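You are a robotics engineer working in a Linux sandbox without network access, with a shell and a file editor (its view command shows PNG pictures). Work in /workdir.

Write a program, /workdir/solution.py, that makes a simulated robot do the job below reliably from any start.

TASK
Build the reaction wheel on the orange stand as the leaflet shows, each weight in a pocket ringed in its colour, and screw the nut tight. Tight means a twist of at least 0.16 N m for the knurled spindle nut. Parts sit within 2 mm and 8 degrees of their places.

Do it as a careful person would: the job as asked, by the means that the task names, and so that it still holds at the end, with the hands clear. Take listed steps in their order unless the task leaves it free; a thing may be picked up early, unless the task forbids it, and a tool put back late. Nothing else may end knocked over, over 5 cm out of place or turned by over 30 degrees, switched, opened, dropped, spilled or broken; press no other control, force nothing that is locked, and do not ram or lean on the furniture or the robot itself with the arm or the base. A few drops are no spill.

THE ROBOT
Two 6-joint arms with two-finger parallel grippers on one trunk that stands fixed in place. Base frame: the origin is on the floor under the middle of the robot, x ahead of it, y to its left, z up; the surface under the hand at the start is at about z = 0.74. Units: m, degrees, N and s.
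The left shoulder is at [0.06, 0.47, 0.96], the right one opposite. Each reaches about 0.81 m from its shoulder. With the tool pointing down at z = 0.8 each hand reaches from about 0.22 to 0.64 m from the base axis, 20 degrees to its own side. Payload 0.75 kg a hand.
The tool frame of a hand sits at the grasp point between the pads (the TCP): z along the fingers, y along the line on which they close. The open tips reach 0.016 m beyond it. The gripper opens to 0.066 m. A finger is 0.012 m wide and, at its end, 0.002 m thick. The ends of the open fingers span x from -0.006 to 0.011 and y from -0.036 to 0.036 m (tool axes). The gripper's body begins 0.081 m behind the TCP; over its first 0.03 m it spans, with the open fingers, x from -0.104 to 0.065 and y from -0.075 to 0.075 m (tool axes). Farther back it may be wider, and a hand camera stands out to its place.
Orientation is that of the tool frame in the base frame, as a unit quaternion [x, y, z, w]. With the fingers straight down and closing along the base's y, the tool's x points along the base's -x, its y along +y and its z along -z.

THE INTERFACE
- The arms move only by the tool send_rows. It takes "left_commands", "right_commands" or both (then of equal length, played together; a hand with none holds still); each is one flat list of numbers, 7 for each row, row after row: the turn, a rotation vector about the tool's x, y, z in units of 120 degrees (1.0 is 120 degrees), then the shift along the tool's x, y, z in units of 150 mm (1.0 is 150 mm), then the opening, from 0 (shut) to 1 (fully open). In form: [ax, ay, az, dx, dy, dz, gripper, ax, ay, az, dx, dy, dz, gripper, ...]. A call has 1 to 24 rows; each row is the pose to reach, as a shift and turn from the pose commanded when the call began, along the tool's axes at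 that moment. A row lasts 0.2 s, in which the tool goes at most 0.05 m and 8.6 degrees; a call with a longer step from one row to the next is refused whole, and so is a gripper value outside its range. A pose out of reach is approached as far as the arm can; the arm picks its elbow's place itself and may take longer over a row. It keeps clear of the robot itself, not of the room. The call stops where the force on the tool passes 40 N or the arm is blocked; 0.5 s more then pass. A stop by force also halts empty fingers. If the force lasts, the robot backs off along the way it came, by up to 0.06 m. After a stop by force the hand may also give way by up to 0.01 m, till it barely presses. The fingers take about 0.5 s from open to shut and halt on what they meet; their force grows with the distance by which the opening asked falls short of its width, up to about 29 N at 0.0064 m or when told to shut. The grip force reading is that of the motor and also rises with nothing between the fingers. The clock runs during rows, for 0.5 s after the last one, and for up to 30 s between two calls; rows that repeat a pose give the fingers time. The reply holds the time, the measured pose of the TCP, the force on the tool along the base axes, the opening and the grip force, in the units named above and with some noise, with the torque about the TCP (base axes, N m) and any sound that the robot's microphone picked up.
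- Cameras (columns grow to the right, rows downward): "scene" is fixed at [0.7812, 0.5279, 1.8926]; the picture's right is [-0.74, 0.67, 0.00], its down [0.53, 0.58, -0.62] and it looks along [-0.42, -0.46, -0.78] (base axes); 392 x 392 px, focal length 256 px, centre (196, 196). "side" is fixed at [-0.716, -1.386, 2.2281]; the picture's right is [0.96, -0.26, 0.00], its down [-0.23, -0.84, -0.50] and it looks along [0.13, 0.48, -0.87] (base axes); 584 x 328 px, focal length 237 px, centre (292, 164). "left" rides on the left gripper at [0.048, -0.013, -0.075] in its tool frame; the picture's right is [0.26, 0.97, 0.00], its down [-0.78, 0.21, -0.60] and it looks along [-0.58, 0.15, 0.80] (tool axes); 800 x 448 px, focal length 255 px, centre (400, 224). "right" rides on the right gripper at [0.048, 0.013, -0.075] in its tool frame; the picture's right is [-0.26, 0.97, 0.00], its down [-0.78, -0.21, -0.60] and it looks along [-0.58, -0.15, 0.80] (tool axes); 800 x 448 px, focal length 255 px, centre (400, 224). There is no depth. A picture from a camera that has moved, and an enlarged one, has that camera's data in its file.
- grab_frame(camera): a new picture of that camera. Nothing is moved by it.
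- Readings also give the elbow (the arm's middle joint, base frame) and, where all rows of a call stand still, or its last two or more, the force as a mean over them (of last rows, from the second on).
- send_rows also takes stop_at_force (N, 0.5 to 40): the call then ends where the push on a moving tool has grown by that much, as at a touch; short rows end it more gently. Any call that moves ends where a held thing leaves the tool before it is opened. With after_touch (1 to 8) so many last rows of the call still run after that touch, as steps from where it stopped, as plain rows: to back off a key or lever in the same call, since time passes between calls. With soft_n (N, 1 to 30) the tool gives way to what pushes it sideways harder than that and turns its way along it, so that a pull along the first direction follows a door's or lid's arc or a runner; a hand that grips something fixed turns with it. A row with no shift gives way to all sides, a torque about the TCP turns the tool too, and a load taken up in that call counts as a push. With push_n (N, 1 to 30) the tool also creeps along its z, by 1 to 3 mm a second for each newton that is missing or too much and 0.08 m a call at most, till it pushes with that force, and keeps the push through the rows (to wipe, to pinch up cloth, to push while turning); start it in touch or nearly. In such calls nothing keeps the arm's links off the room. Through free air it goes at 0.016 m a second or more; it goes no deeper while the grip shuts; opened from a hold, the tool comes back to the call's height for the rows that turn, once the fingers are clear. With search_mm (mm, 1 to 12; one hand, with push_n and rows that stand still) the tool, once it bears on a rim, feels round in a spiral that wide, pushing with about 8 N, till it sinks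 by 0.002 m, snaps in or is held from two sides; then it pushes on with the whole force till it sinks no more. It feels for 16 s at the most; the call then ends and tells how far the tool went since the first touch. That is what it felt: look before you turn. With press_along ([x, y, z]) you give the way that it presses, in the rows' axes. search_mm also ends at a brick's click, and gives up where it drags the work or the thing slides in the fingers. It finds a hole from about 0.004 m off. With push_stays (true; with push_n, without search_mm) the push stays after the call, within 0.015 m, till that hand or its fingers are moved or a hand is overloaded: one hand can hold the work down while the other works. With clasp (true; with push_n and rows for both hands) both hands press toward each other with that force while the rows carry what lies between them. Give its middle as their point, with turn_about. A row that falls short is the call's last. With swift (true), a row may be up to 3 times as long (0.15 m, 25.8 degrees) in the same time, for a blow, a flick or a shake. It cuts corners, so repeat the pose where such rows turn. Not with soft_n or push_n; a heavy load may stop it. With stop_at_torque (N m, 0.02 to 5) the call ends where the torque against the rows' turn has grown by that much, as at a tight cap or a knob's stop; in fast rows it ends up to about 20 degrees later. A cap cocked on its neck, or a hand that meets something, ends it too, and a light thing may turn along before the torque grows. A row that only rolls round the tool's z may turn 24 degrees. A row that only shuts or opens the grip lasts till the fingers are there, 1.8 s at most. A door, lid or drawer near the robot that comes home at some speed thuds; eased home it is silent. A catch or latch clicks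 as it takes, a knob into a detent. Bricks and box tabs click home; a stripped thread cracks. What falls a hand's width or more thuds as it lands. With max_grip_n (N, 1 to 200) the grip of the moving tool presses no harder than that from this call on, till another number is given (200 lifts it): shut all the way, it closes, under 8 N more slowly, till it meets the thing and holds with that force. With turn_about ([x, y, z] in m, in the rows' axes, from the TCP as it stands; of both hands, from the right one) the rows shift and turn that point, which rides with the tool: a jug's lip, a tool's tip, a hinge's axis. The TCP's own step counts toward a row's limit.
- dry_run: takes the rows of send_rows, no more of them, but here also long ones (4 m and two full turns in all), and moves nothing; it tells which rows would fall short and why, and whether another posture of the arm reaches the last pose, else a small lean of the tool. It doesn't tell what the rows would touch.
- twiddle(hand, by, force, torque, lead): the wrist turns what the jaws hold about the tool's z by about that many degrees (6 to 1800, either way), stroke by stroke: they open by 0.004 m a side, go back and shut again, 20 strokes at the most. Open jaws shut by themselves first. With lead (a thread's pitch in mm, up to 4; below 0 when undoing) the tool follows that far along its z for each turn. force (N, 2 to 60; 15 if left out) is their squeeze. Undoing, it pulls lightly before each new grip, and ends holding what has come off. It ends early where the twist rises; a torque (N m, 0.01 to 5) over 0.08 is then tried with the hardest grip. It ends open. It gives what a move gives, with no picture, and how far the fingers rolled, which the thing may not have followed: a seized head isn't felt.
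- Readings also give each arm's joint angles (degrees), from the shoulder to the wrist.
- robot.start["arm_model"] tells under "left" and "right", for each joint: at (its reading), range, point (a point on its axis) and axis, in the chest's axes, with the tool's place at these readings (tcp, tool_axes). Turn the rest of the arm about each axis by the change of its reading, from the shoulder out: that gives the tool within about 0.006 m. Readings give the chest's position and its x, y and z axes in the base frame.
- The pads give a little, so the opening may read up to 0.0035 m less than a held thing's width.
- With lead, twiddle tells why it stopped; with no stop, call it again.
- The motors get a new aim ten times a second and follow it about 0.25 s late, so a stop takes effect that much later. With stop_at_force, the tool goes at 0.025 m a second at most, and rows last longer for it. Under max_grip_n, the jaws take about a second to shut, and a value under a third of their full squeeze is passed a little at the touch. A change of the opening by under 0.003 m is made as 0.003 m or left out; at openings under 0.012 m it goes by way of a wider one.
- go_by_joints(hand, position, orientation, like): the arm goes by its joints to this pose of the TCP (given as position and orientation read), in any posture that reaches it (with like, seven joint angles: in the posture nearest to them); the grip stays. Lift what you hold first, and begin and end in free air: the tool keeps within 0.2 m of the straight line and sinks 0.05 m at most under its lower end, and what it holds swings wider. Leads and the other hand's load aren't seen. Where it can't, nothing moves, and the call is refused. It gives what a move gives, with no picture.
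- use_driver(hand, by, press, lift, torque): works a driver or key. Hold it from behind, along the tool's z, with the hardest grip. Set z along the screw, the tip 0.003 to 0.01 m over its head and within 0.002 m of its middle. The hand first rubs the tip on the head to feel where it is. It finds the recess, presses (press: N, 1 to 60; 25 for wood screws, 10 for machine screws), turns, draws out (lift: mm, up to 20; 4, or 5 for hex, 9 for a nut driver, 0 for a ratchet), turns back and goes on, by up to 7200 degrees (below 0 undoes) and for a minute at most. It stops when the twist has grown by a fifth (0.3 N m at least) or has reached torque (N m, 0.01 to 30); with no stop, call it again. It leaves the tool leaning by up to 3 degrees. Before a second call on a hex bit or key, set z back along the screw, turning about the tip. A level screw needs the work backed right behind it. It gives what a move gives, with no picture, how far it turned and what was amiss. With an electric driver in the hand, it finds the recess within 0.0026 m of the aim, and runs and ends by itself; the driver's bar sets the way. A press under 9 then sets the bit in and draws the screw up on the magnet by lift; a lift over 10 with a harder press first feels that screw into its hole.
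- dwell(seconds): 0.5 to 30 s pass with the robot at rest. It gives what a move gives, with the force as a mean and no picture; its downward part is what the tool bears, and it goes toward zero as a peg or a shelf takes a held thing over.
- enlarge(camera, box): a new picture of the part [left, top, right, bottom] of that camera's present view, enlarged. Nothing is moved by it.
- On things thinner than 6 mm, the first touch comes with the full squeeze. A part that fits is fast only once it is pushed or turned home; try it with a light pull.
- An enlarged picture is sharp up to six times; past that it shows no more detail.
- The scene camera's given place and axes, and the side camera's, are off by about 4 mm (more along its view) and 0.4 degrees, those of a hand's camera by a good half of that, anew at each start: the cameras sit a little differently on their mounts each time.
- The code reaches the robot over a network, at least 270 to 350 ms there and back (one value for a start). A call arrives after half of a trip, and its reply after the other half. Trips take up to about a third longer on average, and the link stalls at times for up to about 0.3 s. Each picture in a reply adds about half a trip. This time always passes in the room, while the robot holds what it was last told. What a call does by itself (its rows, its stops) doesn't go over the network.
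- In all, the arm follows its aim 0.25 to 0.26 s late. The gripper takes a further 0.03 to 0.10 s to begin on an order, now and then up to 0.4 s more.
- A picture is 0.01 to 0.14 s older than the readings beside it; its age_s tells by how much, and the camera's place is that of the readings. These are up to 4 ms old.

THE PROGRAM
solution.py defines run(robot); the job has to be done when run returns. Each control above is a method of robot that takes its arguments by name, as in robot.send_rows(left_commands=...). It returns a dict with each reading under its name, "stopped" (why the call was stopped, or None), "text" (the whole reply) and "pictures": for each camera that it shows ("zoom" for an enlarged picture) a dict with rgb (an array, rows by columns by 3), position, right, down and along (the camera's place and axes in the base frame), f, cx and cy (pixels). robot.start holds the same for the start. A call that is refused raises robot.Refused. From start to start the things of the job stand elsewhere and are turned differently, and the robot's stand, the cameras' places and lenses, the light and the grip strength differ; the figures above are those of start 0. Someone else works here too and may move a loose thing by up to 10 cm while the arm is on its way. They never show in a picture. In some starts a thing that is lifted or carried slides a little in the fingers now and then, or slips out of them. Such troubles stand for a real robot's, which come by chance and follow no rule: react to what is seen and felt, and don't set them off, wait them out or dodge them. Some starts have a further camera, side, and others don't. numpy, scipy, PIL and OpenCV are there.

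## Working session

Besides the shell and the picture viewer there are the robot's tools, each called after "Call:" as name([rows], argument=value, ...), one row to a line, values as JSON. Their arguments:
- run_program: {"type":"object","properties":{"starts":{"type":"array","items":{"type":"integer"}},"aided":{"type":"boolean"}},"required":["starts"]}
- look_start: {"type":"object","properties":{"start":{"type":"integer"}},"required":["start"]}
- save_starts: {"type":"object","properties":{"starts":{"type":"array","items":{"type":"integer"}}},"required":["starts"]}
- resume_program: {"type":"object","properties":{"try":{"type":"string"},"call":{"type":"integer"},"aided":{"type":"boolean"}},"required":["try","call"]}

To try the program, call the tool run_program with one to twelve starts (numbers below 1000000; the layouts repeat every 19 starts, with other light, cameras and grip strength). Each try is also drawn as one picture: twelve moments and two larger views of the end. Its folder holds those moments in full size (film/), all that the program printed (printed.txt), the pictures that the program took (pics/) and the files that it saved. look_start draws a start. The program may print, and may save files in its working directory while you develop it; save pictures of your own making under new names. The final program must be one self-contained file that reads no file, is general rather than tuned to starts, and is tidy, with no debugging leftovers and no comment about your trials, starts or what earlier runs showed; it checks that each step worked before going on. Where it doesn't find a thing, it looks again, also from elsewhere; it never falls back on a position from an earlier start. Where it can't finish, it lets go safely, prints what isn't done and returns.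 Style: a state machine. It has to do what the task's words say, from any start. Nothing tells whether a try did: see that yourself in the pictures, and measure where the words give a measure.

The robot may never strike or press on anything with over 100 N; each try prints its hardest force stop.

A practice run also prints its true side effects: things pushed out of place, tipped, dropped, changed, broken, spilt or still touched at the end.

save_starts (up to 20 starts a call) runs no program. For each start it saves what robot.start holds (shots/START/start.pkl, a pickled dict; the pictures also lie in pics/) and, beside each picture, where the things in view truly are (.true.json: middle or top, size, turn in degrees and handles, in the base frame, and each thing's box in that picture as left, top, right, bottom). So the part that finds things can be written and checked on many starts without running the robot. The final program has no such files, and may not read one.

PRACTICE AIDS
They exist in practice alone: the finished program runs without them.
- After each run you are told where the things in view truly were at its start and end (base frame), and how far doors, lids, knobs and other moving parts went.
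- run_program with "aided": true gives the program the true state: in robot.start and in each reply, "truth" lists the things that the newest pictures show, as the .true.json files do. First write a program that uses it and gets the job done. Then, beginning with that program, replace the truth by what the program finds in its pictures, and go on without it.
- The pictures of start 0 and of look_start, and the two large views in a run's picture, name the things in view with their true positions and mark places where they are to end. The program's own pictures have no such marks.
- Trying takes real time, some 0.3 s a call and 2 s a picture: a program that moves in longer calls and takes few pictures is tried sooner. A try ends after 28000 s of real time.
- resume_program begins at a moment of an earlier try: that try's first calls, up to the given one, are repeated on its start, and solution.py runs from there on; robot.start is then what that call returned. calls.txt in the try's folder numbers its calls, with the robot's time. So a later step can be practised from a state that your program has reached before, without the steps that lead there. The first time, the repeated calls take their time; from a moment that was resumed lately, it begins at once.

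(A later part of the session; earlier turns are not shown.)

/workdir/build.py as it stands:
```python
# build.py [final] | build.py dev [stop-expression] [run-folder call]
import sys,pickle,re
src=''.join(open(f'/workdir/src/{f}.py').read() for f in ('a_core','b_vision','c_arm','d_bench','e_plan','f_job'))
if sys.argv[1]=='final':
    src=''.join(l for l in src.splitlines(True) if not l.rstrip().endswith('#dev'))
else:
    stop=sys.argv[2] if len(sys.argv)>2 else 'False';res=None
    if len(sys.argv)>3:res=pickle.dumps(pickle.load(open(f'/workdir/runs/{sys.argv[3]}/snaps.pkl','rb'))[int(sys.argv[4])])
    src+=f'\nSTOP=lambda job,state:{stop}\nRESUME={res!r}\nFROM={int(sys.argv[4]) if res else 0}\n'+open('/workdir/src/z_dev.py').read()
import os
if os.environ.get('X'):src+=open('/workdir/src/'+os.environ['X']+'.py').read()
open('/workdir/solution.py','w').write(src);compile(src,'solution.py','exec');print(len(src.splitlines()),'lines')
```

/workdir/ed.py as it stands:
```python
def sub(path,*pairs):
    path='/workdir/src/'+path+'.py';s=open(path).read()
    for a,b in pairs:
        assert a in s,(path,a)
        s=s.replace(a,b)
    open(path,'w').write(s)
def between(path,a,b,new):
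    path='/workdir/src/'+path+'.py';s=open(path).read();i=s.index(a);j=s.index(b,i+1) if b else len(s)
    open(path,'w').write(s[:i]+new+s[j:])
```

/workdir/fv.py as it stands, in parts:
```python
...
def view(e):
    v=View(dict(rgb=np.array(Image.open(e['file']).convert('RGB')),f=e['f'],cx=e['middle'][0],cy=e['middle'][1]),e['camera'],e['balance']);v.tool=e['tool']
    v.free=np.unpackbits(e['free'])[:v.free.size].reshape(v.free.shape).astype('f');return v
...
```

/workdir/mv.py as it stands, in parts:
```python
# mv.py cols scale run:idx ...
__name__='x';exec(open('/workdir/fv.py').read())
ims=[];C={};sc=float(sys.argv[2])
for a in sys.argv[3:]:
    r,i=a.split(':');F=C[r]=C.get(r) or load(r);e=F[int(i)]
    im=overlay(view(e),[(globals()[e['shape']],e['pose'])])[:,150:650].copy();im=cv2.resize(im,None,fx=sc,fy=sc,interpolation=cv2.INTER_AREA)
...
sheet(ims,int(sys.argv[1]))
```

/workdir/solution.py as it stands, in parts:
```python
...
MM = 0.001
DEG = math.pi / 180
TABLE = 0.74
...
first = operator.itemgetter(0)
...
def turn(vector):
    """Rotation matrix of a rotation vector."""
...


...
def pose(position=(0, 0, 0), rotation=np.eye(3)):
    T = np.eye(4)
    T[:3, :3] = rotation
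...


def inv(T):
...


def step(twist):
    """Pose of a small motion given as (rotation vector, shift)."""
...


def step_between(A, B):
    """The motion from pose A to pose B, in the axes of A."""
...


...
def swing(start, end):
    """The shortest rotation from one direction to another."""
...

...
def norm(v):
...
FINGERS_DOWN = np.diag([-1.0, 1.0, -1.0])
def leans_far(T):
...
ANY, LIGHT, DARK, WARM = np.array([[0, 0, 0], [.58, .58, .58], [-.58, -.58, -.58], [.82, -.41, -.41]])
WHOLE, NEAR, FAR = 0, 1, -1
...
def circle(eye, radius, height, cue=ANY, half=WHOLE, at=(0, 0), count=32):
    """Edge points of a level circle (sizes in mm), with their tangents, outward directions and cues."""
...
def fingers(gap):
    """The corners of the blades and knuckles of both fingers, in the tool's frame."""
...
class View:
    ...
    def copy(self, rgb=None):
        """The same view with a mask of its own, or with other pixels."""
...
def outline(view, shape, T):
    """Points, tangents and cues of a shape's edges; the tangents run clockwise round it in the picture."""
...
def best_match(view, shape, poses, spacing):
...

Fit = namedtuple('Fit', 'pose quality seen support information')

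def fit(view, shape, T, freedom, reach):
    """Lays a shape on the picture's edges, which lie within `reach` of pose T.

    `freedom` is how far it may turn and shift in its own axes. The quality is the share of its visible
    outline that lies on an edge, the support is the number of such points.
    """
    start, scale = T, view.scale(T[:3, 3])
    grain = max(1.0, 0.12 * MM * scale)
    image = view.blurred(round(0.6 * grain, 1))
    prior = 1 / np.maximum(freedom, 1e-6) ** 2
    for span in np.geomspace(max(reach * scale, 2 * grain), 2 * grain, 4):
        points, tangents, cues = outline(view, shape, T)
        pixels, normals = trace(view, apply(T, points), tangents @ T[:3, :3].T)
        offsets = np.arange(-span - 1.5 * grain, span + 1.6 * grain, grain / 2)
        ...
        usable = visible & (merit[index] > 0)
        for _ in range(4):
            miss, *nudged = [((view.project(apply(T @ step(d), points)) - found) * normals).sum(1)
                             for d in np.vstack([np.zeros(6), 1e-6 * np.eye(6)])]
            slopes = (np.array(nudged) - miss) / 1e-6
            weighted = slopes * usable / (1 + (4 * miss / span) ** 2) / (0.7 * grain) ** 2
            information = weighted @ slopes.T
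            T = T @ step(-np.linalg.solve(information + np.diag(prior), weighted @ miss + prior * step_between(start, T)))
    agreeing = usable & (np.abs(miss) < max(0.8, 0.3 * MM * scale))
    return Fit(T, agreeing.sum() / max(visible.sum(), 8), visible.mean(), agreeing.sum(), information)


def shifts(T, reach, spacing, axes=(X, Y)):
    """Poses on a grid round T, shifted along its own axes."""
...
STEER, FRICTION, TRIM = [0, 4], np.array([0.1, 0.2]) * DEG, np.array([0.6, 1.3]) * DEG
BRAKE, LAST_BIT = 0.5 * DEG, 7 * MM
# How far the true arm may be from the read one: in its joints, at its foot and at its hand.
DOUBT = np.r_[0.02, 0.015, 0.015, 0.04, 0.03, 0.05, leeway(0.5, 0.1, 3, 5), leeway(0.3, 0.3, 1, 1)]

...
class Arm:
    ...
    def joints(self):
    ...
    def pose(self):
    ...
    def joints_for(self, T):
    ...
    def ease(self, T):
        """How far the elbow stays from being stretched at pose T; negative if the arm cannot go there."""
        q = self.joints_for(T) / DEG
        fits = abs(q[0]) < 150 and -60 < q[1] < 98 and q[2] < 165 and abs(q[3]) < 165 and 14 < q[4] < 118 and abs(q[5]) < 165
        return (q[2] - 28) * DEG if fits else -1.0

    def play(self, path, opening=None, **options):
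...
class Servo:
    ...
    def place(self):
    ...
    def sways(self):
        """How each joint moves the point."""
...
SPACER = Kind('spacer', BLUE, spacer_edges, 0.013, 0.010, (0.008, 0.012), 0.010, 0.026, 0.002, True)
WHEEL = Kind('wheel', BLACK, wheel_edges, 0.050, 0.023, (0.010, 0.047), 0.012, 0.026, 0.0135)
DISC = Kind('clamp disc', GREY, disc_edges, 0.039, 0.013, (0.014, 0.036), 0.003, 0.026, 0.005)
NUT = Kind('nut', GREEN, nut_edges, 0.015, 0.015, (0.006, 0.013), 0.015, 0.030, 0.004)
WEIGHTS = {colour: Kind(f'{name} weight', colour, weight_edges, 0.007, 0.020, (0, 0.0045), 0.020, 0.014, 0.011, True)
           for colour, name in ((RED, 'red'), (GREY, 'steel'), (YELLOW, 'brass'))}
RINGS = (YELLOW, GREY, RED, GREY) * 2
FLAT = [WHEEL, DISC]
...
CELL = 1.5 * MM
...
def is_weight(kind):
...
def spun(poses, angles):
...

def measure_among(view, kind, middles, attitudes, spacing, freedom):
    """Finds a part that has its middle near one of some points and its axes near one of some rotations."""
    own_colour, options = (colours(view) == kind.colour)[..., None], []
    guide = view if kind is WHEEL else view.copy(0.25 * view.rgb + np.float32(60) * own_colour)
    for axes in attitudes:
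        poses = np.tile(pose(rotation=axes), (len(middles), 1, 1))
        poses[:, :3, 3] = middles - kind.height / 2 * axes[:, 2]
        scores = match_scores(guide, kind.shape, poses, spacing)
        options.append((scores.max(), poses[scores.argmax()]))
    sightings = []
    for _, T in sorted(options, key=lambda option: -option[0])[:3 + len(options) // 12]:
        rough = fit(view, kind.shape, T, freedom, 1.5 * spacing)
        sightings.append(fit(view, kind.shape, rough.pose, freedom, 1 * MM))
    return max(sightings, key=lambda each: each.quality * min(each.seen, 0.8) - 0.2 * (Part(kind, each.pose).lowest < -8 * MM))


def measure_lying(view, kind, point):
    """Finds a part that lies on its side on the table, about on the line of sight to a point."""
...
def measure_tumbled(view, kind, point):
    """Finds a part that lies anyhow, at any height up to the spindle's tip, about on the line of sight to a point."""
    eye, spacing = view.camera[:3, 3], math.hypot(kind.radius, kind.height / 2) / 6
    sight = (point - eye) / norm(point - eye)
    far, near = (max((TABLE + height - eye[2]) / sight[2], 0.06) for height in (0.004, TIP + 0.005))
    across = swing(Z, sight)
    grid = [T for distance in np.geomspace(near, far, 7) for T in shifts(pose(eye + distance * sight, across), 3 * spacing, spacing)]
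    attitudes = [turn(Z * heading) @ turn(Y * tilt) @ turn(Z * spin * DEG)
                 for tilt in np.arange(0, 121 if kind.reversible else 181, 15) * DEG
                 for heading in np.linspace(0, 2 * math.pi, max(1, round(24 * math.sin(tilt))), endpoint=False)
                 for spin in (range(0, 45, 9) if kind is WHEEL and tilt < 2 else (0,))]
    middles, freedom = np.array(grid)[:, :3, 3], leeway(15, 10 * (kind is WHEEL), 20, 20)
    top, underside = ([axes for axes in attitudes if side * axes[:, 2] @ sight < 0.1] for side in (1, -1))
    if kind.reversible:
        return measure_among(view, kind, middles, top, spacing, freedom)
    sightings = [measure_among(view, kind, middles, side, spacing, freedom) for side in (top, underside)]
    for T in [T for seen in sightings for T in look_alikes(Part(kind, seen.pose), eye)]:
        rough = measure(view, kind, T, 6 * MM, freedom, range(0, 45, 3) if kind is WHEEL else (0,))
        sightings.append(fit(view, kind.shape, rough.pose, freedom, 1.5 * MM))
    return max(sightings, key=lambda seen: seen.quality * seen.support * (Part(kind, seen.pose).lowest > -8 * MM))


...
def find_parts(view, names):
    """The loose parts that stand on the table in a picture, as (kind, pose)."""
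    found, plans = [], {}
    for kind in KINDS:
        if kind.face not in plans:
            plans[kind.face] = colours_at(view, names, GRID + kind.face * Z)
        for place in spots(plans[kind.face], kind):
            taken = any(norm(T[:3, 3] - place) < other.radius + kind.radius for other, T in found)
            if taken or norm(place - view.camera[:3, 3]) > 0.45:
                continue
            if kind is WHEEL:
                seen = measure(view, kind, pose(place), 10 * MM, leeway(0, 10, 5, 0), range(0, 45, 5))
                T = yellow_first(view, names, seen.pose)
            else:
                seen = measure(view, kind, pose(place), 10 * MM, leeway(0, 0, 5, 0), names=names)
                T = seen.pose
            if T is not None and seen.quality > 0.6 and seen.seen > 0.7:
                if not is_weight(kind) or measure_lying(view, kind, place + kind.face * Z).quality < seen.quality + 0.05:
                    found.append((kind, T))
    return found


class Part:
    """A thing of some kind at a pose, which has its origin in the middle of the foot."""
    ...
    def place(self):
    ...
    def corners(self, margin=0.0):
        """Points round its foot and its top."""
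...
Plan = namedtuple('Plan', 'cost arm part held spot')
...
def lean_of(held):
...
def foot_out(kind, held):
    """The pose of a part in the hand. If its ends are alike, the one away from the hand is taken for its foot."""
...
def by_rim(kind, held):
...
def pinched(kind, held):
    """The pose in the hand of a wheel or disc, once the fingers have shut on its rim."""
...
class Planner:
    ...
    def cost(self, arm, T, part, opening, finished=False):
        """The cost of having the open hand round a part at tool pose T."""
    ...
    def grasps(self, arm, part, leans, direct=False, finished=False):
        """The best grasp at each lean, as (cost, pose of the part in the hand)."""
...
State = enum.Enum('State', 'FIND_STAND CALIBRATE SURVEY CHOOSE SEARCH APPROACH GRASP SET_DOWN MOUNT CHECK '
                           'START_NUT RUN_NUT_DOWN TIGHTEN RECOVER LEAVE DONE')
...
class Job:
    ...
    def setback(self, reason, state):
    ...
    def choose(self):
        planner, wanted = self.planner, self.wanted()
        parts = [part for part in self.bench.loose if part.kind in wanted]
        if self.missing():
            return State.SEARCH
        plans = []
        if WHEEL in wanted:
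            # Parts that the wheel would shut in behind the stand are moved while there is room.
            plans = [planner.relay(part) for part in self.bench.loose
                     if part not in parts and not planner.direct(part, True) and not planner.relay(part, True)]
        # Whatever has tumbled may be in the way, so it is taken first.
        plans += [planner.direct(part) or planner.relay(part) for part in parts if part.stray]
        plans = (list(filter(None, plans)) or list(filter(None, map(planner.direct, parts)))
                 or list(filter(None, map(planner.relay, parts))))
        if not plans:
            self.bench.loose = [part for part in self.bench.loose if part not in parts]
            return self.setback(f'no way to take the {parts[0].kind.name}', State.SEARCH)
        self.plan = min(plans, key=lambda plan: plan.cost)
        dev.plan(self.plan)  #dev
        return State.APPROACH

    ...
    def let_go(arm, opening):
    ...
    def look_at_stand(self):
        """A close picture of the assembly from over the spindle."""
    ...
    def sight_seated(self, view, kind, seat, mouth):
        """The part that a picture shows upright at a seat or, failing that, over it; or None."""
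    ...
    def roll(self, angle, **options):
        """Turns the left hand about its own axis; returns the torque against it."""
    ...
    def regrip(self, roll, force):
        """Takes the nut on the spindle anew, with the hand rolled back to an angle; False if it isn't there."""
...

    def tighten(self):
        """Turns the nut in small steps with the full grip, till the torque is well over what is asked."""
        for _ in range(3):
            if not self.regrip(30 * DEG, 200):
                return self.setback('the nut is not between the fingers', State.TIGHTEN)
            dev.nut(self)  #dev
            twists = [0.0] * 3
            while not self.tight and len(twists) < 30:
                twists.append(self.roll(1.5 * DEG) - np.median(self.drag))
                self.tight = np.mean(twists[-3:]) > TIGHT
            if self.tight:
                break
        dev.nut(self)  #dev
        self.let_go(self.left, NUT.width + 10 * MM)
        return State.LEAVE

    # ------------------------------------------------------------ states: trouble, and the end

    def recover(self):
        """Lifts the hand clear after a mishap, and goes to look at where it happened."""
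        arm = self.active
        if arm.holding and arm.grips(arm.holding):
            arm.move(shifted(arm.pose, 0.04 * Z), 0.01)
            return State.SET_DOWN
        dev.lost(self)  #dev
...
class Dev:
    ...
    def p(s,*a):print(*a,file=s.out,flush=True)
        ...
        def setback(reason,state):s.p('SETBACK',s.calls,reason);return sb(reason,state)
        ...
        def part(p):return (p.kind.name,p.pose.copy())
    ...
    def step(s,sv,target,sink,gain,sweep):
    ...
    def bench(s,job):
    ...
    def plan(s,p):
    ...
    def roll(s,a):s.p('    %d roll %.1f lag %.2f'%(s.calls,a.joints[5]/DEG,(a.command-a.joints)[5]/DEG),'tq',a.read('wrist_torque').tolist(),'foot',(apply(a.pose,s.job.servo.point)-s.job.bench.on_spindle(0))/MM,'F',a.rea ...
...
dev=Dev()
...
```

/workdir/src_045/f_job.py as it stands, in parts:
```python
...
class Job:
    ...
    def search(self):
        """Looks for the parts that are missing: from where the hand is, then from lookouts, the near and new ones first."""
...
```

View /workdir/runs/046_start10/film.png

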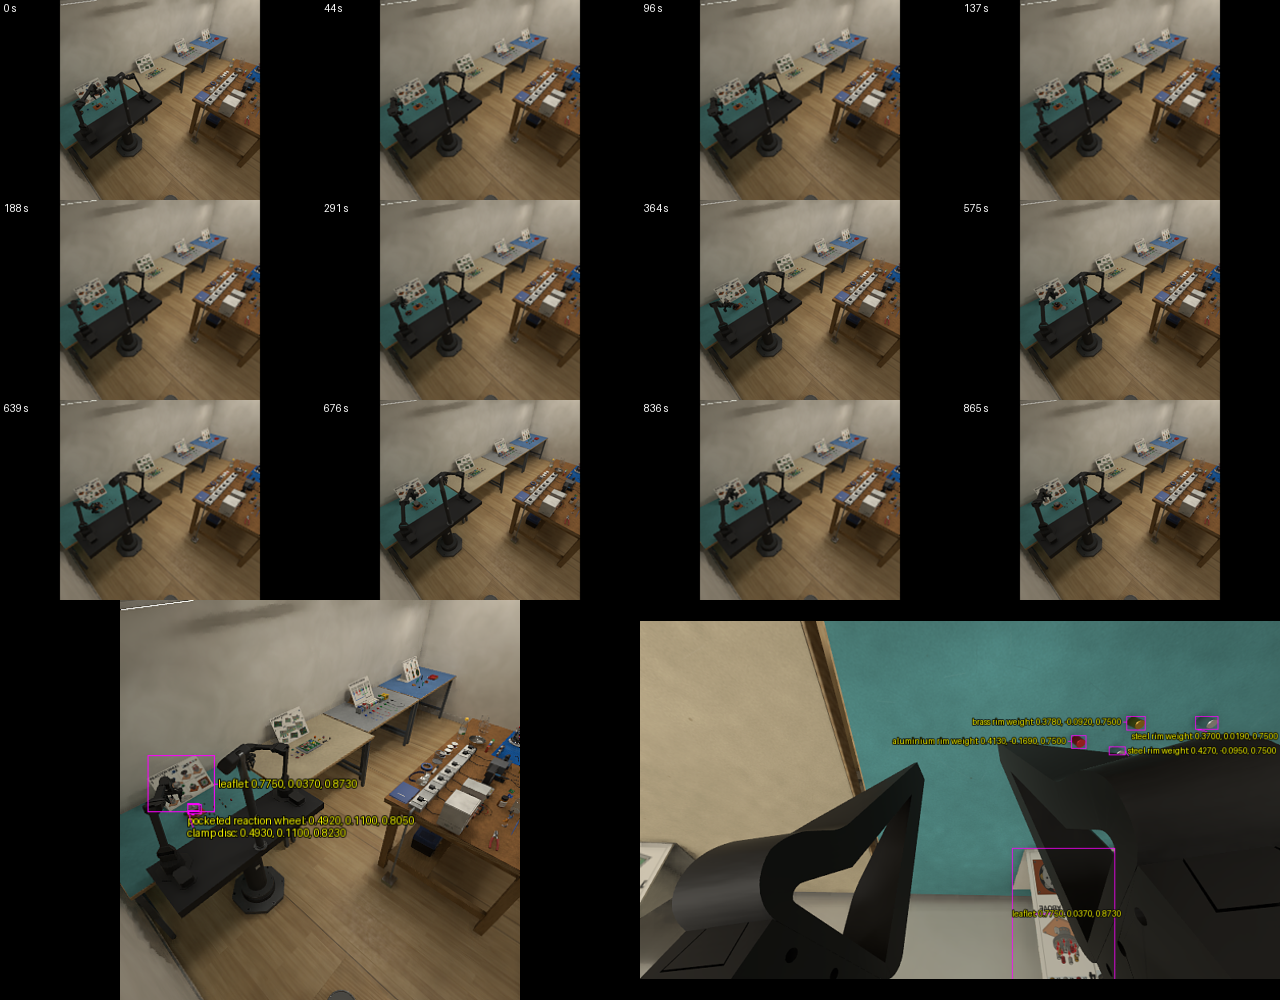

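```bash
cd /workdir && python3 - <<'E'
from ed import sub
sub('z_dev',("('right','left','chest','time')","('right','left','chest','time','stops so far')"))
E
grep -v "stops so far: 1'\]$" runs/046_start3/log.txt | awk '/#62 stray/,/#66 stray/' | cut -c1-170 | head -70; grep -A22 "SETBACK 560" runs/046_start10/log.txt | cut -c1-200; python3 mv.py 3 0.7 046_start10:88 046_start10:89 046_start3:63
```

```text
  #62 stray clamp disc q 0.88 seen 1.00 off [  2.9  -7.3 -15.2] [ 90.  155.8  -0.5]
  bench [('red w', 451, -33), ('red w', 377, -116), ('steel', 414, -126), ('steel', 558, 17), ('nut', 606, 189), ('steel', 375, 16), ('brass', 318, -52), ('brass', 602, -
== CHOOSE call 328 t536
  plan right clamp disc [384.1 104.  753. ] cost 116.9 lean 60 joints [ 76.2  60.8  63.8 -76.1  48.9  17.8] [322.6 205.4 778.1]
== APPROACH call 328 t536
== GRASP call 331 t543
  #63 grasp clamp disc q 0.99 seen 1.00 off [-0.5 -1.3 -0.9] [ 0.2 -0.4  0. ]
    335 m  -1.4   0.7 z  26.2 ( 14.1) lvl  25.6 load  0.3 sink  0.0 g 0.3 sw 0.0 trim [-1.5 -5. ] rot [0.4 0.2 0.4]
    336 m  -1.0   0.2 z  21.8 (  9.7) lvl  22.1 load  2.0 sink  3.5 g 0.3 sw 0.0 trim [-2.3 -7.2] rot [0.1 0.1 0.5]
    337 m   2.9   0.1 z  21.9 (  9.8) lvl  18.6 load  2.3 sink  3.5 g 0.3 sw 0.0 trim [-2.7 -8.6] rot [ 0.2 -0.3  0.9]
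    338 m   3.3   0.0 z  22.3 ( 10.2) lvl  18.6 load -1.2 sink  0.0 g 0.3 sw 0.0 trim [-1.7 -4.6] rot [ 0.3 -0.8  0.8]
    339 m   1.4  -0.6 z  22.5 ( 10.4) lvl  18.6 load -2.0 sink  0.0 g 0.3 sw 0.0 trim [-0.6  0.1] rot [-0.  -0.6  0.4]
    340 m   0.2  -1.0 z  22.1 ( 10.0) lvl  15.1 load  4.2 sink  3.5 g 0.3 sw 0.0 trim [0.1 2.3] rot [-0.6 -0.2  0.3]
    341 m  -0.3   2.9 z  22.1 ( 10.1) lvl  15.1 load  5.1 sink  0.0 g 0.0 sw 0.0 trim [0.1 2.3] rot [-0.8  0.   0.6]
    342 m  -1.5   4.8 z  19.4 (  7.3) lvl  15.1 load  3.5 sink  0.0 g 0.0 sw 0.0 trim [0.1 2.3] rot [-0.8  0.2  0.7]
    343 m  -1.9   1.5 z  17.3 (  5.2) lvl  15.1 load -0.2 sink  0.0 g 0.0 sw 0.0 trim [0.1 2.3] rot [-0.6  0.2  0.6]
    344 m  -2.4   1.2 z  15.0 (  2.9) lvl  15.1 load -0.4 sink  0.0 g 0.0 sw 0.0 trim [0.1 2.3] rot [-0.3  0.5  0.2]
    345 m  -1.8   1.6 z  14.1 (  2.0) lvl  15.1 load -0.7 sink  0.0 g 0.0 sw 0.0 trim [0.1 2.3] rot [-0.   0.3  0.3]
== SET_DOWN call 347 t543
    353 m  -4.3  -1.9 z  27.2 (  7.1) lvl  32.7 load -0.3 sink  3.5 g 0.3 sw 0.0 trim [  3.6 -10.8] rot [-1.2  0.6 -0.6]
    354 m  -1.0   0.7 z  26.2 (  6.1) lvl  29.2 load  0.8 sink  3.5 g 0.3 sw 0.0 trim [  6. -13.] rot [-1.2 -0.4 -0.6]
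    355 m  -0.8   0.7 z  21.6 (  1.5) lvl  25.7 load -0.2 sink  3.5 g 0.3 sw 0.0 trim [  6. -13.] rot [-1.2 -0.  -0.5]
    356 m  -0.3   0.7 z  20.1 (  0.0) lvl  24.2 load  0.1 sink  1.5 g 0.3 sw 0.0 trim [  6. -13.] rot [-1.4 -0.  -0.5]
== CHOOSE call 360 t543
== SEARCH call 360 t543
  #64 stray clamp disc q 0.95 seen 1.00 off [ 17.8  18.2 -16.5] [  0.  179.8  -0.8]
  bench [('red w', 451, -33), ('red w', 377, -116), ('steel', 414, -126), ('nut', 606, 189), ('steel', 375, 16), ('brass', 318, -52), ('brass', 602, -7), ('steel', 560, 1
== CHOOSE call 362 t543
  plan right clamp disc [396.1 107.4 753. ] cost 116.8 lean 60 joints [ 75.1  62.   61.2 -75.4  48.3  15.7] [306.6 186.6 778.1]
== APPROACH call 362 t543
== GRASP call 365 t543
  #65 grasp clamp disc q 0.99 seen 1.00 off [-1.4  0.3 -0.7] [ 0.2 -0.4  0. ]
    369 m  -2.1  -1.4 z  28.5 ( 16.2) lvl  28.0 load  0.3 sink  0.0 g 0.3 sw 0.0 trim [-0.8 -6.4] rot [ 0.2 -0.3  0.2]
    370 m  -2.9  -0.7 z  20.7 (  8.4) lvl  24.5 load  1.2 sink  3.5 g 0.3 sw 0.0 trim [-0.9 -8.7] rot [0.3 0.3 0.5]
    371 m   0.9   0.5 z  21.9 (  9.6) lvl  24.5 load -0.4 sink  0.0 g 0.3 sw 0.0 trim [ -1.7 -12.4] rot [ 0.6 -0.5  1. ]
    372 m   1.1   0.1 z  20.6 (  8.3) lvl  21.0 load  3.7 sink  3.5 g 0.3 sw 0.0 trim [ -1.5 -11.4] rot [ 0.5 -0.4  1. ]
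    373 m   1.6   1.9 z  18.1 (  5.8) lvl  21.0 load  0.7 sink  0.0 g 0.0 sw 0.0 trim [ -1.5 -11.4] rot [ 0.6 -0.3  1.1]
    374 m   1.0   1.0 z  17.4 (  5.1) lvl  21.0 load  0.0 sink  0.0 g 0.0 sw 0.0 trim [ -1.5 -11.4] rot [ 0.6 -0.2  1.2]
    375 m   2.0   3.7 z  18.6 (  6.3) lvl  21.0 load  0.7 sink  0.0 g 0.0 sw 0.0 trim [ -1.5 -11.4] rot [ 0.6 -0.5  1.2]
    376 m   1.4   2.1 z  18.5 (  6.2) lvl  21.0 load -0.6 sink  0.0 g 0.0 sw 0.0 trim [ -1.5 -11.4] rot [ 0.5 -0.2  1.2]
    377 m   1.3   0.6 z  17.8 (  5.5) lvl  21.0 load  0.7 sink  0.0 g 0.0 sw 0.0 trim [ -1.5 -11.4] rot [ 0.7 -0.5  1. ]
== SET_DOWN call 379 t543
    385 m  -1.0  -2.0 z  28.3 (  8.2) lvl  28.9 load -0.5 sink  3.5 g 0.3 sw 0.0 trim [  3.1 -10.1] rot [-0.8 -0.1 -0.6]
    386 m  -0.5  -1.0 z  24.3 (  4.2) lvl  25.4 load -0.1 sink  3.5 g 0.3 sw 0.0 trim [  4.6 -13. ] rot [-0.9  0.  -0.6]
    387 m   0.6  -0.2 z  20.2 (  0.1) lvl  22.4 load  0.2 sink  2.9 g 0.3 sw 0.0 trim [  5.4 -13. ] rot [-0.9 -0.  -0.6]
== CHOOSE call 391 t543
== SEARCH call 391 t543
  #66 stray clamp disc q 0.91 seen 1.00 off [ 17.7  16.1 -16.5] [  0.  179.8  -0.7]
SETBACK 560 the nut is not in its place
== SEARCH call 560 t845
  #88 stray nut q 0.73 seen 1.00 off [  2.3  -1.1 -18.6] [  -0.8   -0.6 -180. ]
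  #89 real nut q 0.94 seen 1.00 off [-4.6  2.3 12.2] [-0. -0. -0.]
   over 90 74 0.5826771653543307
  bench [('red w', 444, -25), ('red w', 413, -170), ('steel', 427, -96), ('brass', 378, -93), ('steel', 491, -108), ('steel', 533, 10), ('nut', 534, 171), ('steel', 370, 17), ('brass', 402, 40)]
== CHOOSE call 567 t855
SETBACK 567 no way to take the nut
== SEARCH call 567 t855
  #90 real nut q 0.96 seen 1.00 off [-4.6  2.3 11.9] [ 0.  0. -0.]
   over 92 74 0.5826771653543307
  bench [('red w', 444, -25), ('red w', 413, -170), ('steel', 427, -96), ('brass', 378, -93), ('steel', 491, -108), ('steel', 533, 10), ('nut', 535, 171), ('steel', 370, 17), ('brass', 402, 40)]
== CHOOSE call 569 t855
SETBACK 569 no way to take the nut
== SEARCH call 569 t855
  #91 real nut q 0.95 seen 1.00 off [-4.4  2.2 11.8] [ 0.  0. -0.]
   over 91 75 0.5905511811023622
  bench [('red w', 444, -25), ('red w', 413, -170), ('steel', 427, -96), ('brass', 378, -93), ('steel', 491, -108), ('steel', 533, 10), ('nut', 535, 171), ('steel', 370, 17), ('brass', 403, 40)]
== CHOOSE call 571 t855
SETBACK 571 no way to take the nut
== SEARCH call 571 t855
  #92 real nut q 0.97 seen 1.00 off [-4.4  2.2 11.7] [ 0.  0. -0.]
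   over 93 74 0.5826771653543307
046_start10:88 knurled  [-0.76  0.29  1.92] tilt 0 1
046_start10:89 knurled  [-0.23  0.24  2.75] tilt 0 0
046_start3:63  [383.58 102.74 745.59] tilt 0 180
```

View /workdir/tmp/m.png

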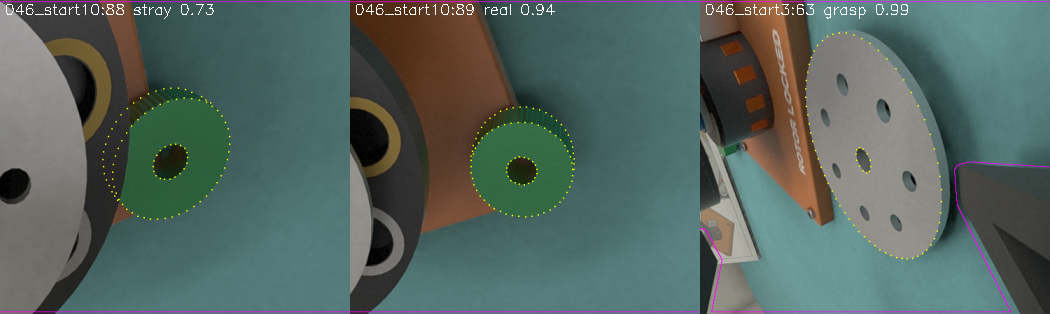

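```bash
cd /workdir && grep -n "bench" runs/046_start3/log.txt | cut -c1-330; grep -h " real " runs/03[35]*/log.txt runs/04[56]*/log.txt | awk '{for(i=1;i<=NF;i++) if($i=="off"){print $0}}' | python3 -c "
import sys,re,collections
d=collections.defaultdict(list)
for l in sys.stdin:
    m=re.search(r'real (.*?) q ([\d.]+).*off \[(.*?)\]',l)
    if float(m[2])>.6:d[m[1]].append(float(m[3].split()[2]))
for k,v in d.items():print(k,len(v),sorted(v)[:3],sorted(v)[-7:])"
```

```text
34:  bench [('red w', 378, -116), ('steel', 416, -127), ('brass', 320, -52), ('red w', 452, -34), ('steel', 342, 91), ('steel', 376, 16), ('space', 399, 157), ('wheel', 555, 342), ('clamp', 620, -91), ('nut', 607, 192), ('steel', 558, 18), ('brass', 602, -5)]
112:  bench [('steel', 342, 91), ('steel', 375, 15), ('brass', 318, -53), ('clamp', 621, -93), ('nut', 607, 190), ('red w', 452, -33), ('red w', 377, -116), ('steel', 415, -126), ('steel', 558, 16), ('brass', 602, -6), ('wheel', 513, 188)]
140:  bench [('steel', 342, 91), ('clamp', 622, -94), ('nut', 607, 189), ('red w', 453, -33), ('red w', 378, -116), ('steel', 376, 16), ('steel', 559, 15), ('steel', 416, -126), ('brass', 320, -52), ('brass', 603, -7), ('wheel', 489, 212)]
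171:  bench [('steel', 342, 91), ('clamp', 622, -94), ('red w', 378, -116), ('steel', 416, -126), ('red w', 452, -30), ('steel', 376, 20), ('steel', 558, 18), ('brass', 320, -47), ('brass', 602, -4), ('wheel', 430, 269), ('nut', 599, 188)]
252:  bench [('red w', 451, -33), ('red w', 377, -116), ('steel', 414, -126), ('steel', 558, 17), ('nut', 606, 189), ('steel', 375, 16), ('brass', 318, -52), ('brass', 602, -7), ('clamp', 384, 104)]
277:  bench [('red w', 451, -33), ('red w', 377, -116), ('steel', 414, -126), ('nut', 606, 189), ('steel', 375, 16), ('brass', 318, -52), ('brass', 602, -7), ('steel', 560, 14), ('clamp', 396, 107)]
299:  bench [('red w', 451, -33), ('red w', 377, -116), ('steel', 414, -126), ('nut', 606, 189), ('steel', 375, 16), ('brass', 318, -52), ('brass', 602, -7), ('steel', 560, 13), ('clamp', 399, 109)]
324:  bench [('red w', 451, -33), ('red w', 377, -116), ('steel', 414, -126), ('nut', 606, 189), ('steel', 375, 16), ('brass', 318, -52), ('brass', 602, -7), ('steel', 560, 13), ('clamp', 410, 109)]
369:  bench [('red w', 451, -33), ('red w', 377, -116), ('steel', 414, -126), ('nut', 606, 189), ('steel', 375, 16), ('brass', 602, -7), ('steel', 560, 14), ('brass', 319, -53), ('clamp', 326, 92)]
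415:  bench [('steel', 377, 15), ('brass', 320, -53), ('red w', 377, -115), ('steel', 414, -126), ('nut', 605, 191), ('red w', 452, -33), ('steel', 559, 15), ('brass', 603, -7), ('clamp', 414, 107)]
570:  bench [('steel', 377, 15), ('brass', 320, -53), ('red w', 452, -33), ('red w', 377, -116), ('steel', 415, -126), ('steel', 558, 16), ('brass', 603, -6), ('nut', 532, 227)]
618:  bench [('brass', 320, -53), ('red w', 452, -33), ('red w', 377, -116), ('steel', 415, -126), ('steel', 558, 20), ('steel', 379, 23), ('brass', 602, -2), ('nut', 546, 270)]
701:  bench [('brass', 320, -53), ('steel', 379, 23), ('red w', 451, -33), ('red w', 377, -116), ('steel', 414, -126), ('steel', 558, 16), ('brass', 602, -6), ('nut', 513, 266)]
748:  bench [('red w', 451, -33), ('red w', 377, -116), ('steel', 381, 33), ('steel', 555, 29), ('steel', 382, 36), ('brass', 598, 4), ('nut', 511, 290)]
clamp disc 18 [0.1, 0.1, 0.4] [1.1, 1.5, 1.9, 1.9, 2.6, 2.8, 3.1]
red weight 27 [-0.0, 0.3, 0.3] [2.9, 3.1, 3.2, 3.5, 3.6, 4.1, 4.7]
steel weight 63 [-5.1, -3.8, -1.1] [3.8, 4.0, 4.0, 4.0, 4.0, 4.3, 4.9]
brass weight 28 [0.6, 0.6, 1.3] [3.0, 3.1, 3.2, 3.2, 3.5, 3.6, 3.7]
nut 28 [-2.4, -2.4, -1.9] [7.7, 7.8, 11.4, 11.7, 11.8, 11.9, 12.2]
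spacer 14 [-2.5, -0.4, -0.3] [0.1, 0.1, 0.3, 0.3, 0.3, 0.4, 0.8]
wheel 20 [-0.5, 0.1, 0.3] [1.2, 1.3, 1.4, 1.5, 1.6, 1.7, 2.0]
```

```bash
cd /workdir && python3 - <<'E'
from ed import sub, between
sub('f_job',
("""            dev.p('   over', seen.support, over.support, over.quality)  #dev
            return seen.quality > 0.6 and (part.kind.reversible or seen.support * seen.quality > over.support * over.quality)
""","""            if seen.pose[2, 3] > TABLE + 6.5 * MM:
                part.pose = seen.pose
            return seen.quality > 0.6 and (part.kind.reversible or seen.merit > over.merit)
"""),
("""'START_NUT RUN_NUT_DOWN TIGHTEN RECOVER LEAVE DONE')""","""'START_NUT RUN_NUT_DOWN TIGHTEN CHECK_NUT RECOVER LEAVE DONE')"""),
("""        self.tight = False
        self.setbacks = 0
""","""        self.setbacks = 0
"""),
("""            except (Blocked, self.robot.Refused) as reason:
                state = State.DONE if state is State.LEAVE else self.setback(f'a move was stopped: {reason}', State.RECOVER)
        print('The wheel is built and the nut is tight.' if self.tight else 'Not done: ' + ', '.join(self.undone()) + '.')
""","""            except (Blocked, self.robot.Refused) as reason:
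                state = self.setback(f'a move was stopped: {reason}', State.RECOVER)
        undone = self.undone()
        print(f'Not done: {", ".join(undone)}.' if undone else 'The wheel is built and the nut is tight.')
"""),
("""        steps = [kind for kind in (SPACER, WHEEL) if kind not in mounted] + [WEIGHTS[RINGS[k]] for k in self.empty_pockets]
        return [kind.name for kind in steps + [DISC] * (DISC not in mounted) + [NUT] * (not self.tight)]
""","""        steps = [SPACER, WHEEL, *(WEIGHTS[RINGS[k]] for k in self.empty_pockets), DISC, NUT]
        return [kind.name for kind in steps if is_weight(kind) or kind not in mounted]
"""),
)
E
python3 build.py final; awk 'length>120{print FILENAME":"FNR": "$0}' solution.py | cut -c13-
```

```text
1840 lines
211:         return [circle(eye, 49.8, 0.3, count=64), circle(eye, 49.8, 11.7, half=NEAR, count=16), circle(eye, 6.4, 0, DARK, count=10)]
380:             T = T @ step(-np.linalg.solve(information + np.diag(prior), weighted @ miss + prior * step_between(start, T)))
511:         fits = abs(q[0]) < 150 and -60 < q[1] < 98 and q[2] < 165 and abs(q[3]) < 165 and 14 < q[4] < 118 and abs(q[5]) < 165
587:         self.sightings.append((view.joints, inv(view.tool) @ sighting.pose, np.linalg.cholesky(np.linalg.inv(spread)).T))
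656:                 path.append(path[0] + np.r_[0, 0, 0, np.linalg.solve(sways[3:5].T, aside), wiggle * math.sin(2 * phase)])
695: GRID = np.stack(np.meshgrid(np.arange(0.18, 0.82, CELL), np.arange(-0.42, 0.58, CELL), [TABLE], indexing='ij'), -1)[:, :, 0]
735:     guide = view if names is None or kind is WHEEL else view.copy(np.dstack([names == kind.colour] * 3) * np.float32(60))
753:     return max(sightings, key=lambda each: each.quality * min(each.seen, 0.8) - 0.2 * (Part(kind, each.pose).lowest < -8 * MM))
767:     attitudes = [turn(Z * heading * DEG) @ turn(Y * tilt * DEG) for tilt in (20, 35, 50, 65) for heading in range(0, 360, 10)]
777:     grid = [T for distance in np.geomspace(near, far, 7) for T in shifts(pose(eye + distance * sight, across), 3 * spacing, spacing)]
837:                 if not is_weight(kind) or measure_lying(view, kind, place + kind.face * Z).quality < seen.quality + 0.05:
913: BODY = MM * np.array([(x, y, z) for x in np.linspace(-104, 65, 12) for y in np.linspace(-75, 75, 11) for z in (-81, -110, -140)
920:     blades = [a + share * (b - a) for corners in fingers(opening)[:2] for a, b in itertools.product(corners[:4], corners)
1105:     axes = swing(axis, math.cos(tilt) * Z + math.sin(tilt) * np.r_[axis[:2], 0] / (norm(axis[:2]) + 1e-9)) @ FINGERS_DOWN
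1119:     return [awkward] if kind not in FLAT and not -10 * DEG < lean_of(held) < (30 if is_weight(kind) else 57) * DEG else [plain, awkward]
1145:     return math.inf if ease < 0 or rolls[0] > (100 if leans_far(T) else 65) else max(0.0, 12 - ease / DEG) + 0.05 * rolls.sum()
1168:         return min(((self.cost(arm, T, part, opening, finished) + 4 * k, inv(T) @ part.pose) for k, T in enumerate(tools)),
1222:         plans = [Plan(cost, self.left, part, held, None) for cost, held in self.grasps(self.left, part, leans, True, finished)]
1242:                 spot = self.spot(arm, part, pinched(part.kind, held) if by_rim(part.kind, held) else foot_out(part.kind, held))
1279: LOOKOUTS = [('right', 0.60, -0.12, 0), ('right', 0.45, -0.15, 0), ('right', 0.30, -0.15, -30), ('right', 0.35, 0.05, -20),
1281: MORE_LOOKOUTS = [(side, x, y, roll) for roll in (0, 70, -70) for side, ys in (('left', (0.05, 0.22, 0.42)), ('right', (-0.28, -0.12, 0.05)))
1425:             rough = best_match(view, kind.shape, spun(poses, (-3, 0, 3) if kind is WHEEL else (0,)), max(reach / 6, 0.6 * MM))
1492:         """Looks for the parts that are missing: from where the hand is, then from lookouts, the near and new ones first."""
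1738:         if part.place[2] > seat[2] + (4.5 * MM if is_weight(kind) else 2.5 * MM) or (is_weight(kind) and RINGS[pocket] != kind.colour):
```

```bash
cd /workdir && cat > p8.py <<'E'
from ed import sub, between
sub('b_vision',
("""        return [circle(eye, 49.8, 0.3, count=64), circle(eye, 49.8, 11.7, half=NEAR, count=16), circle(eye, 6.4, 0, DARK, count=10)]
""","""        return [circle(eye, 49.8, 0.3, count=64), circle(eye, 49.8, 11.7, half=NEAR, count=16),
                circle(eye, 6.4, 0, DARK, count=10)]
"""),
("""            T = T @ step(-np.linalg.solve(information + np.diag(prior), weighted @ miss + prior * step_between(start, T)))
""","""            gradient = weighted @ miss + prior * step_between(start, T)
            T = T @ step(-np.linalg.solve(information + np.diag(prior), gradient))
"""),
("""Fit = namedtuple('Fit', 'pose quality seen support information')""","""Fit = namedtuple('Fit', 'pose quality merit seen information')"""),
("""    outline that lies on an edge, the support is the number of such points.
""","""    outline that lies on an edge; the merit also grows with the length of that outline.
"""),
("""    agreeing = usable & (np.abs(miss) < max(0.8, 0.3 * MM * scale))
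    return Fit(T, agreeing.sum() / max(visible.sum(), 8), visible.mean(), agreeing.sum(), information)
""","""    agreeing = np.sum(usable & (np.abs(miss) < max(0.8, 0.3 * MM * scale)))
    quality = agreeing / max(visible.sum(), 8)
    return Fit(T, quality, quality * agreeing, visible.mean(), information)
"""),
)
sub('c_arm',
("""BRAKE, LAST_BIT = 0.5 * DEG, 7 * MM
""","""BRAKE, LAST_BIT = 0.5 * DEG, 7 * MM
LIMITS = np.array([[-150, -60, 0, -165, 14, -165], [150, 98, 165, 165, 118, 165]]) * DEG
"""),
("""        q = self.joints_for(T) / DEG
        fits = abs(q[0]) < 150 and -60 < q[1] < 98 and q[2] < 165 and abs(q[3]) < 165 and 14 < q[4] < 118 and abs(q[5]) < 165
        return (q[2] - 28) * DEG if fits else -1.0
""","""        joints = self.joints_for(T)
        return joints[2] - 28 * DEG if np.all((LIMITS[0] < joints) & (joints < LIMITS[1])) else -1.0
"""),
("""        self.sightings.append((view.joints, inv(view.tool) @ sighting.pose, np.linalg.cholesky(np.linalg.inv(spread)).T))
""","""        trust = np.linalg.cholesky(np.linalg.inv(spread)).T
        self.sightings.append((view.joints, inv(view.tool) @ sighting.pose, trust))
"""),
("""                path.append(path[0] + np.r_[0, 0, 0, np.linalg.solve(sways[3:5].T, aside), wiggle * math.sin(2 * phase)])
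""","""                wrist = np.r_[np.linalg.solve(sways[3:5].T, aside), wiggle * math.sin(2 * phase)]
                path.append(path[0] + np.r_[0, 0, 0, wrist])
"""),
)
sub('d_bench',
("""GRID = np.stack(np.meshgrid(np.arange(0.18, 0.82, CELL), np.arange(-0.42, 0.58, CELL), [TABLE], indexing='ij'), -1)[:, :, 0]
""","""GRID = np.dstack(np.broadcast_arrays(np.arange(0.18, 0.82, CELL)[:, None], np.arange(-0.42, 0.58, CELL), TABLE))
"""),
("""    guide = view if names is None or kind is WHEEL else view.copy(np.dstack([names == kind.colour] * 3) * np.float32(60))
""","""    by_colour = names is not None and kind is not WHEEL
    guide = view.copy(np.dstack([names == kind.colour] * 3) * np.float32(60)) if by_colour else view
"""),
("""def measure_among(""","""def sunken(kind, seen):
    \"\"\"Whether a sighting would put a part into the table.\"\"\"
    return Part(kind, seen.pose).lowest < -8 * MM


def measure_among("""),
("""key=lambda each: each.quality * min(each.seen, 0.8) - 0.2 * (Part(kind, each.pose).lowest < -8 * MM))""",
 """key=lambda each: each.quality * min(each.seen, 0.8) - 0.2 * sunken(kind, each))"""),
("""key=lambda seen: seen.quality * seen.support * (Part(kind, seen.pose).lowest > -8 * MM))""",
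 """key=lambda each: 0 if sunken(kind, each) else each.merit)"""),
("""    attitudes = [turn(Z * heading * DEG) @ turn(Y * tilt * DEG) for tilt in (20, 35, 50, 65) for heading in range(0, 360, 10)]
""","""    attitudes = [turn(Z * heading * DEG) @ turn(Y * tilt * DEG)
                 for tilt in (20, 35, 50, 65) for heading in range(0, 360, 10)]
"""),
("""    grid = [T for distance in np.geomspace(near, far, 7) for T in shifts(pose(eye + distance * sight, across), 3 * spacing, spacing)]
""","""    grid = [T for distance in np.geomspace(near, far, 7)
            for T in shifts(pose(eye + distance * sight, across), 3 * spacing, spacing)]
"""),
("""            if T is not None and seen.quality > 0.6 and seen.seen > 0.7:
                if not is_weight(kind) or measure_lying(view, kind, place + kind.face * Z).quality < seen.quality + 0.05:
                    found.append((kind, T))
""","""            if T is None or seen.quality <= 0.6 or seen.seen <= 0.7:
                continue
            if not is_weight(kind) or measure_lying(view, kind, place + kind.face * Z).quality < seen.quality + 0.05:
                found.append((kind, T))
"""),
("""BODY = MM * np.array([(x, y, z) for x in np.linspace(-104, 65, 12) for y in np.linspace(-75, 75, 11) for z in (-81, -110, -140)
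                      if z == -81 or x in (-104, 65) or abs(y) == 75])
""","""BODY = MM * np.array([(x, y, z) for x in np.linspace(-104, 65, 12) for y in np.linspace(-75, 75, 11)
                      for z in (-81, -110, -140) if z == -81 or x in (-104, 65) or abs(y) == 75])
"""),
("""    blades = [a + share * (b - a) for corners in fingers(opening)[:2] for a, b in itertools.product(corners[:4], corners)
              for share in (0, 0.06, 0.12, 0.25, 0.45, 0.7, 1)]
""","""    blades = [tip + share * (corner - tip) for blade in fingers(opening)[:2] for tip in blade[:4] for corner in blade
              for share in (0, 0.06, 0.12, 0.25, 0.45, 0.7, 1)]
"""),
)
sub('e_plan',
("""    axes = swing(axis, math.cos(tilt) * Z + math.sin(tilt) * np.r_[axis[:2], 0] / (norm(axis[:2]) + 1e-9)) @ FINGERS_DOWN
""","""    heading = np.r_[axis[:2], 0] / (norm(axis[:2]) + 1e-9)
    axes = swing(axis, math.cos(tilt) * Z + math.sin(tilt) * heading) @ FINGERS_DOWN
"""),
("""    return [awkward] if kind not in FLAT and not -10 * DEG < lean_of(held) < (30 if is_weight(kind) else 57) * DEG else [plain, awkward]
""","""    usual = kind in FLAT or -10 * DEG < lean_of(held) < (30 if is_weight(kind) else 57) * DEG
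    return [plain, awkward] if usual else [awkward]
"""),
("""    return math.inf if ease < 0 or rolls[0] > (100 if leans_far(T) else 65) else max(0.0, 12 - ease / DEG) + 0.05 * rolls.sum()
""","""    if ease < 0 or rolls[0] > (100 if leans_far(T) else 65):
        return math.inf
    return max(0.0, 12 - ease / DEG) + 0.05 * rolls.sum()
"""),
("""        return min(((self.cost(arm, T, part, opening, finished) + 4 * k, inv(T) @ part.pose) for k, T in enumerate(tools)),
                   key=first)
""","""        costs = [self.cost(arm, T, part, opening, finished) + 4 * k for k, T in enumerate(tools)]
        return min(costs), inv(tools[np.argmin(costs)]) @ part.pose
"""),
("""        plans = [Plan(cost, self.left, part, held, None) for cost, held in self.grasps(self.left, part, leans, True, finished)]
        return min(plans, key=lambda plan: plan.cost, default=None)
""","""        grasps = self.grasps(self.left, part, leans, direct=True, finished=finished)
        return min((Plan(cost, self.left, part, held, None) for cost, held in grasps), key=first, default=None)
"""),
("""                spot = self.spot(arm, part, pinched(part.kind, held) if by_rim(part.kind, held) else foot_out(part.kind, held))
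""","""                carried = pinched(part.kind, held) if by_rim(part.kind, held) else foot_out(part.kind, held)
                spot = self.spot(arm, part, carried)
"""),
)
sub('f_job',
("""LOOKOUTS = [('right', 0.60, -0.12, 0), ('right', 0.45, -0.15, 0), ('right', 0.30, -0.15, -30), ('right', 0.35, 0.05, -20),
            ('left', 0.35, 0.30, 20), ('left', 0.50, 0.35, 0), ('left', 0.64, 0.28, 0), ('left', 0.62, 0.08, 0)]
MORE_LOOKOUTS = [(side, x, y, roll) for roll in (0, 70, -70) for side, ys in (('left', (0.05, 0.22, 0.42)), ('right', (-0.28, -0.12, 0.05)))
                 for x in (0.3, 0.44, 0.58, 0.68) for y in ys]
SEATING, TIGHT = 0.08, 0.225
STROKE = 150 * DEG
SETBACKS, STEPS = 25, 400
""","""LOOKOUTS = [('right', 0.60, -0.12, 0), ('right', 0.45, -0.15, 0), ('right', 0.30, -0.15, -30),
            ('right', 0.35, 0.05, -20), ('left', 0.35, 0.30, 20), ('left', 0.50, 0.35, 0),
            ('left', 0.64, 0.28, 0), ('left', 0.62, 0.08, 0)]
MORE_LOOKOUTS = [(side, x, y, roll) for roll in (0, 70, -70)
                 for side, ys in (('left', (0.05, 0.22, 0.42)), ('right', (-0.28, -0.12, 0.05)))
                 for x in (0.3, 0.44, 0.58, 0.68) for y in ys]
# Twists on the nut beyond the wrist's own drag (N m): as it meets the disc, and when it is tight.
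SEATING, TIGHT = 0.08, 0.225
STROKE = 150 * DEG
# The job is given up after so many setbacks or states.
SETBACKS, STEPS = 25, 400
"""),
("""                state = self.setback(f'a move was stopped: {reason}', State.RECOVER)
""","""                if state is State.LEAVE:
                    break
                state = self.setback(f'a move was stopped: {reason}', State.RECOVER)
"""),
("""            rough = best_match(view, kind.shape, spun(poses, (-3, 0, 3) if kind is WHEEL else (0,)), max(reach / 6, 0.6 * MM))
""","""            poses = spun(poses, (-3, 0, 3)) if kind is WHEEL else poses
            rough = best_match(view, kind.shape, poses, max(reach / 6, 0.6 * MM))
"""),
("""Looks for the parts that are missing: from where the hand is, then from lookouts, the near and new ones first.""",
 """Looks for missing parts: from where the hand is, then from lookouts, the near and new ones first."""),
("""        if part.place[2] > seat[2] + (4.5 * MM if is_weight(kind) else 2.5 * MM) or (is_weight(kind) and RINGS[pocket] != kind.colour):
""","""        too_high = part.place[2] > seat[2] + (4.5 * MM if is_weight(kind) else 2.5 * MM)
        if too_high or (is_weight(kind) and RINGS[pocket] != kind.colour):
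"""),
("        self.plan = min(plans, key=lambda plan: plan.cost)","        self.plan = min(plans, key=first)"),
)
between('f_job',"    def tighten(self):","    # ------------------------------------------------------------ states: trouble",'''    def tighten(self):
        """Turns the nut in small steps with the full grip, till the torque is well over what is asked."""
        if not self.regrip(30 * DEG, 200):
            return self.setback('the nut is not between the fingers', State.RECOVER)
        dev.nut(self)  #dev
        twists = [0.0] * 3
        while len(twists) < 50:
            twists.append(self.roll(1.5 * DEG) - np.median(self.drag))
            if np.mean(twists[-3:]) > TIGHT:
                dev.nut(self)  #dev
                self.let_go(self.left, NUT.width + 10 * MM)
                return State.CHECK_NUT
        return self.setback('the nut is still loose', State.RUN_NUT_DOWN)

    def check_nut(self):
        """Looks whether the tight nut is down on the disc."""
        seat, tip = self.seat(NUT, None)
        nut = self.sight_seated(self.look_at_stand(), NUT, seat, tip)
        if nut is None or nut.place[2] > seat[2] + 2.5 * MM:
            return self.setback('the nut is not down on the disc', State.RUN_NUT_DOWN)
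        self.bench.mounted.append(nut)
        return State.LEAVE

''')
E
python3 p8.py && python3 build.py final; awk 'length>120{print FNR": "$0}' solution.py; grep -n "support" solution.py; python3 -m pyflakes solution.py; grep -c "roll " runs/033_start4/log.txt; for s in 4 5 6 9; do awk '/== TIGHTEN/,0' runs/033_start$s/log.txt | grep -c " roll "; done
```

```text
1874 lines
49
5
5
17
14
python3.13: No module named pyflakes
```

```bash
cd /workdir && python3 build.py dev "job.setbacks>16"
```

```text
1982 lines
```

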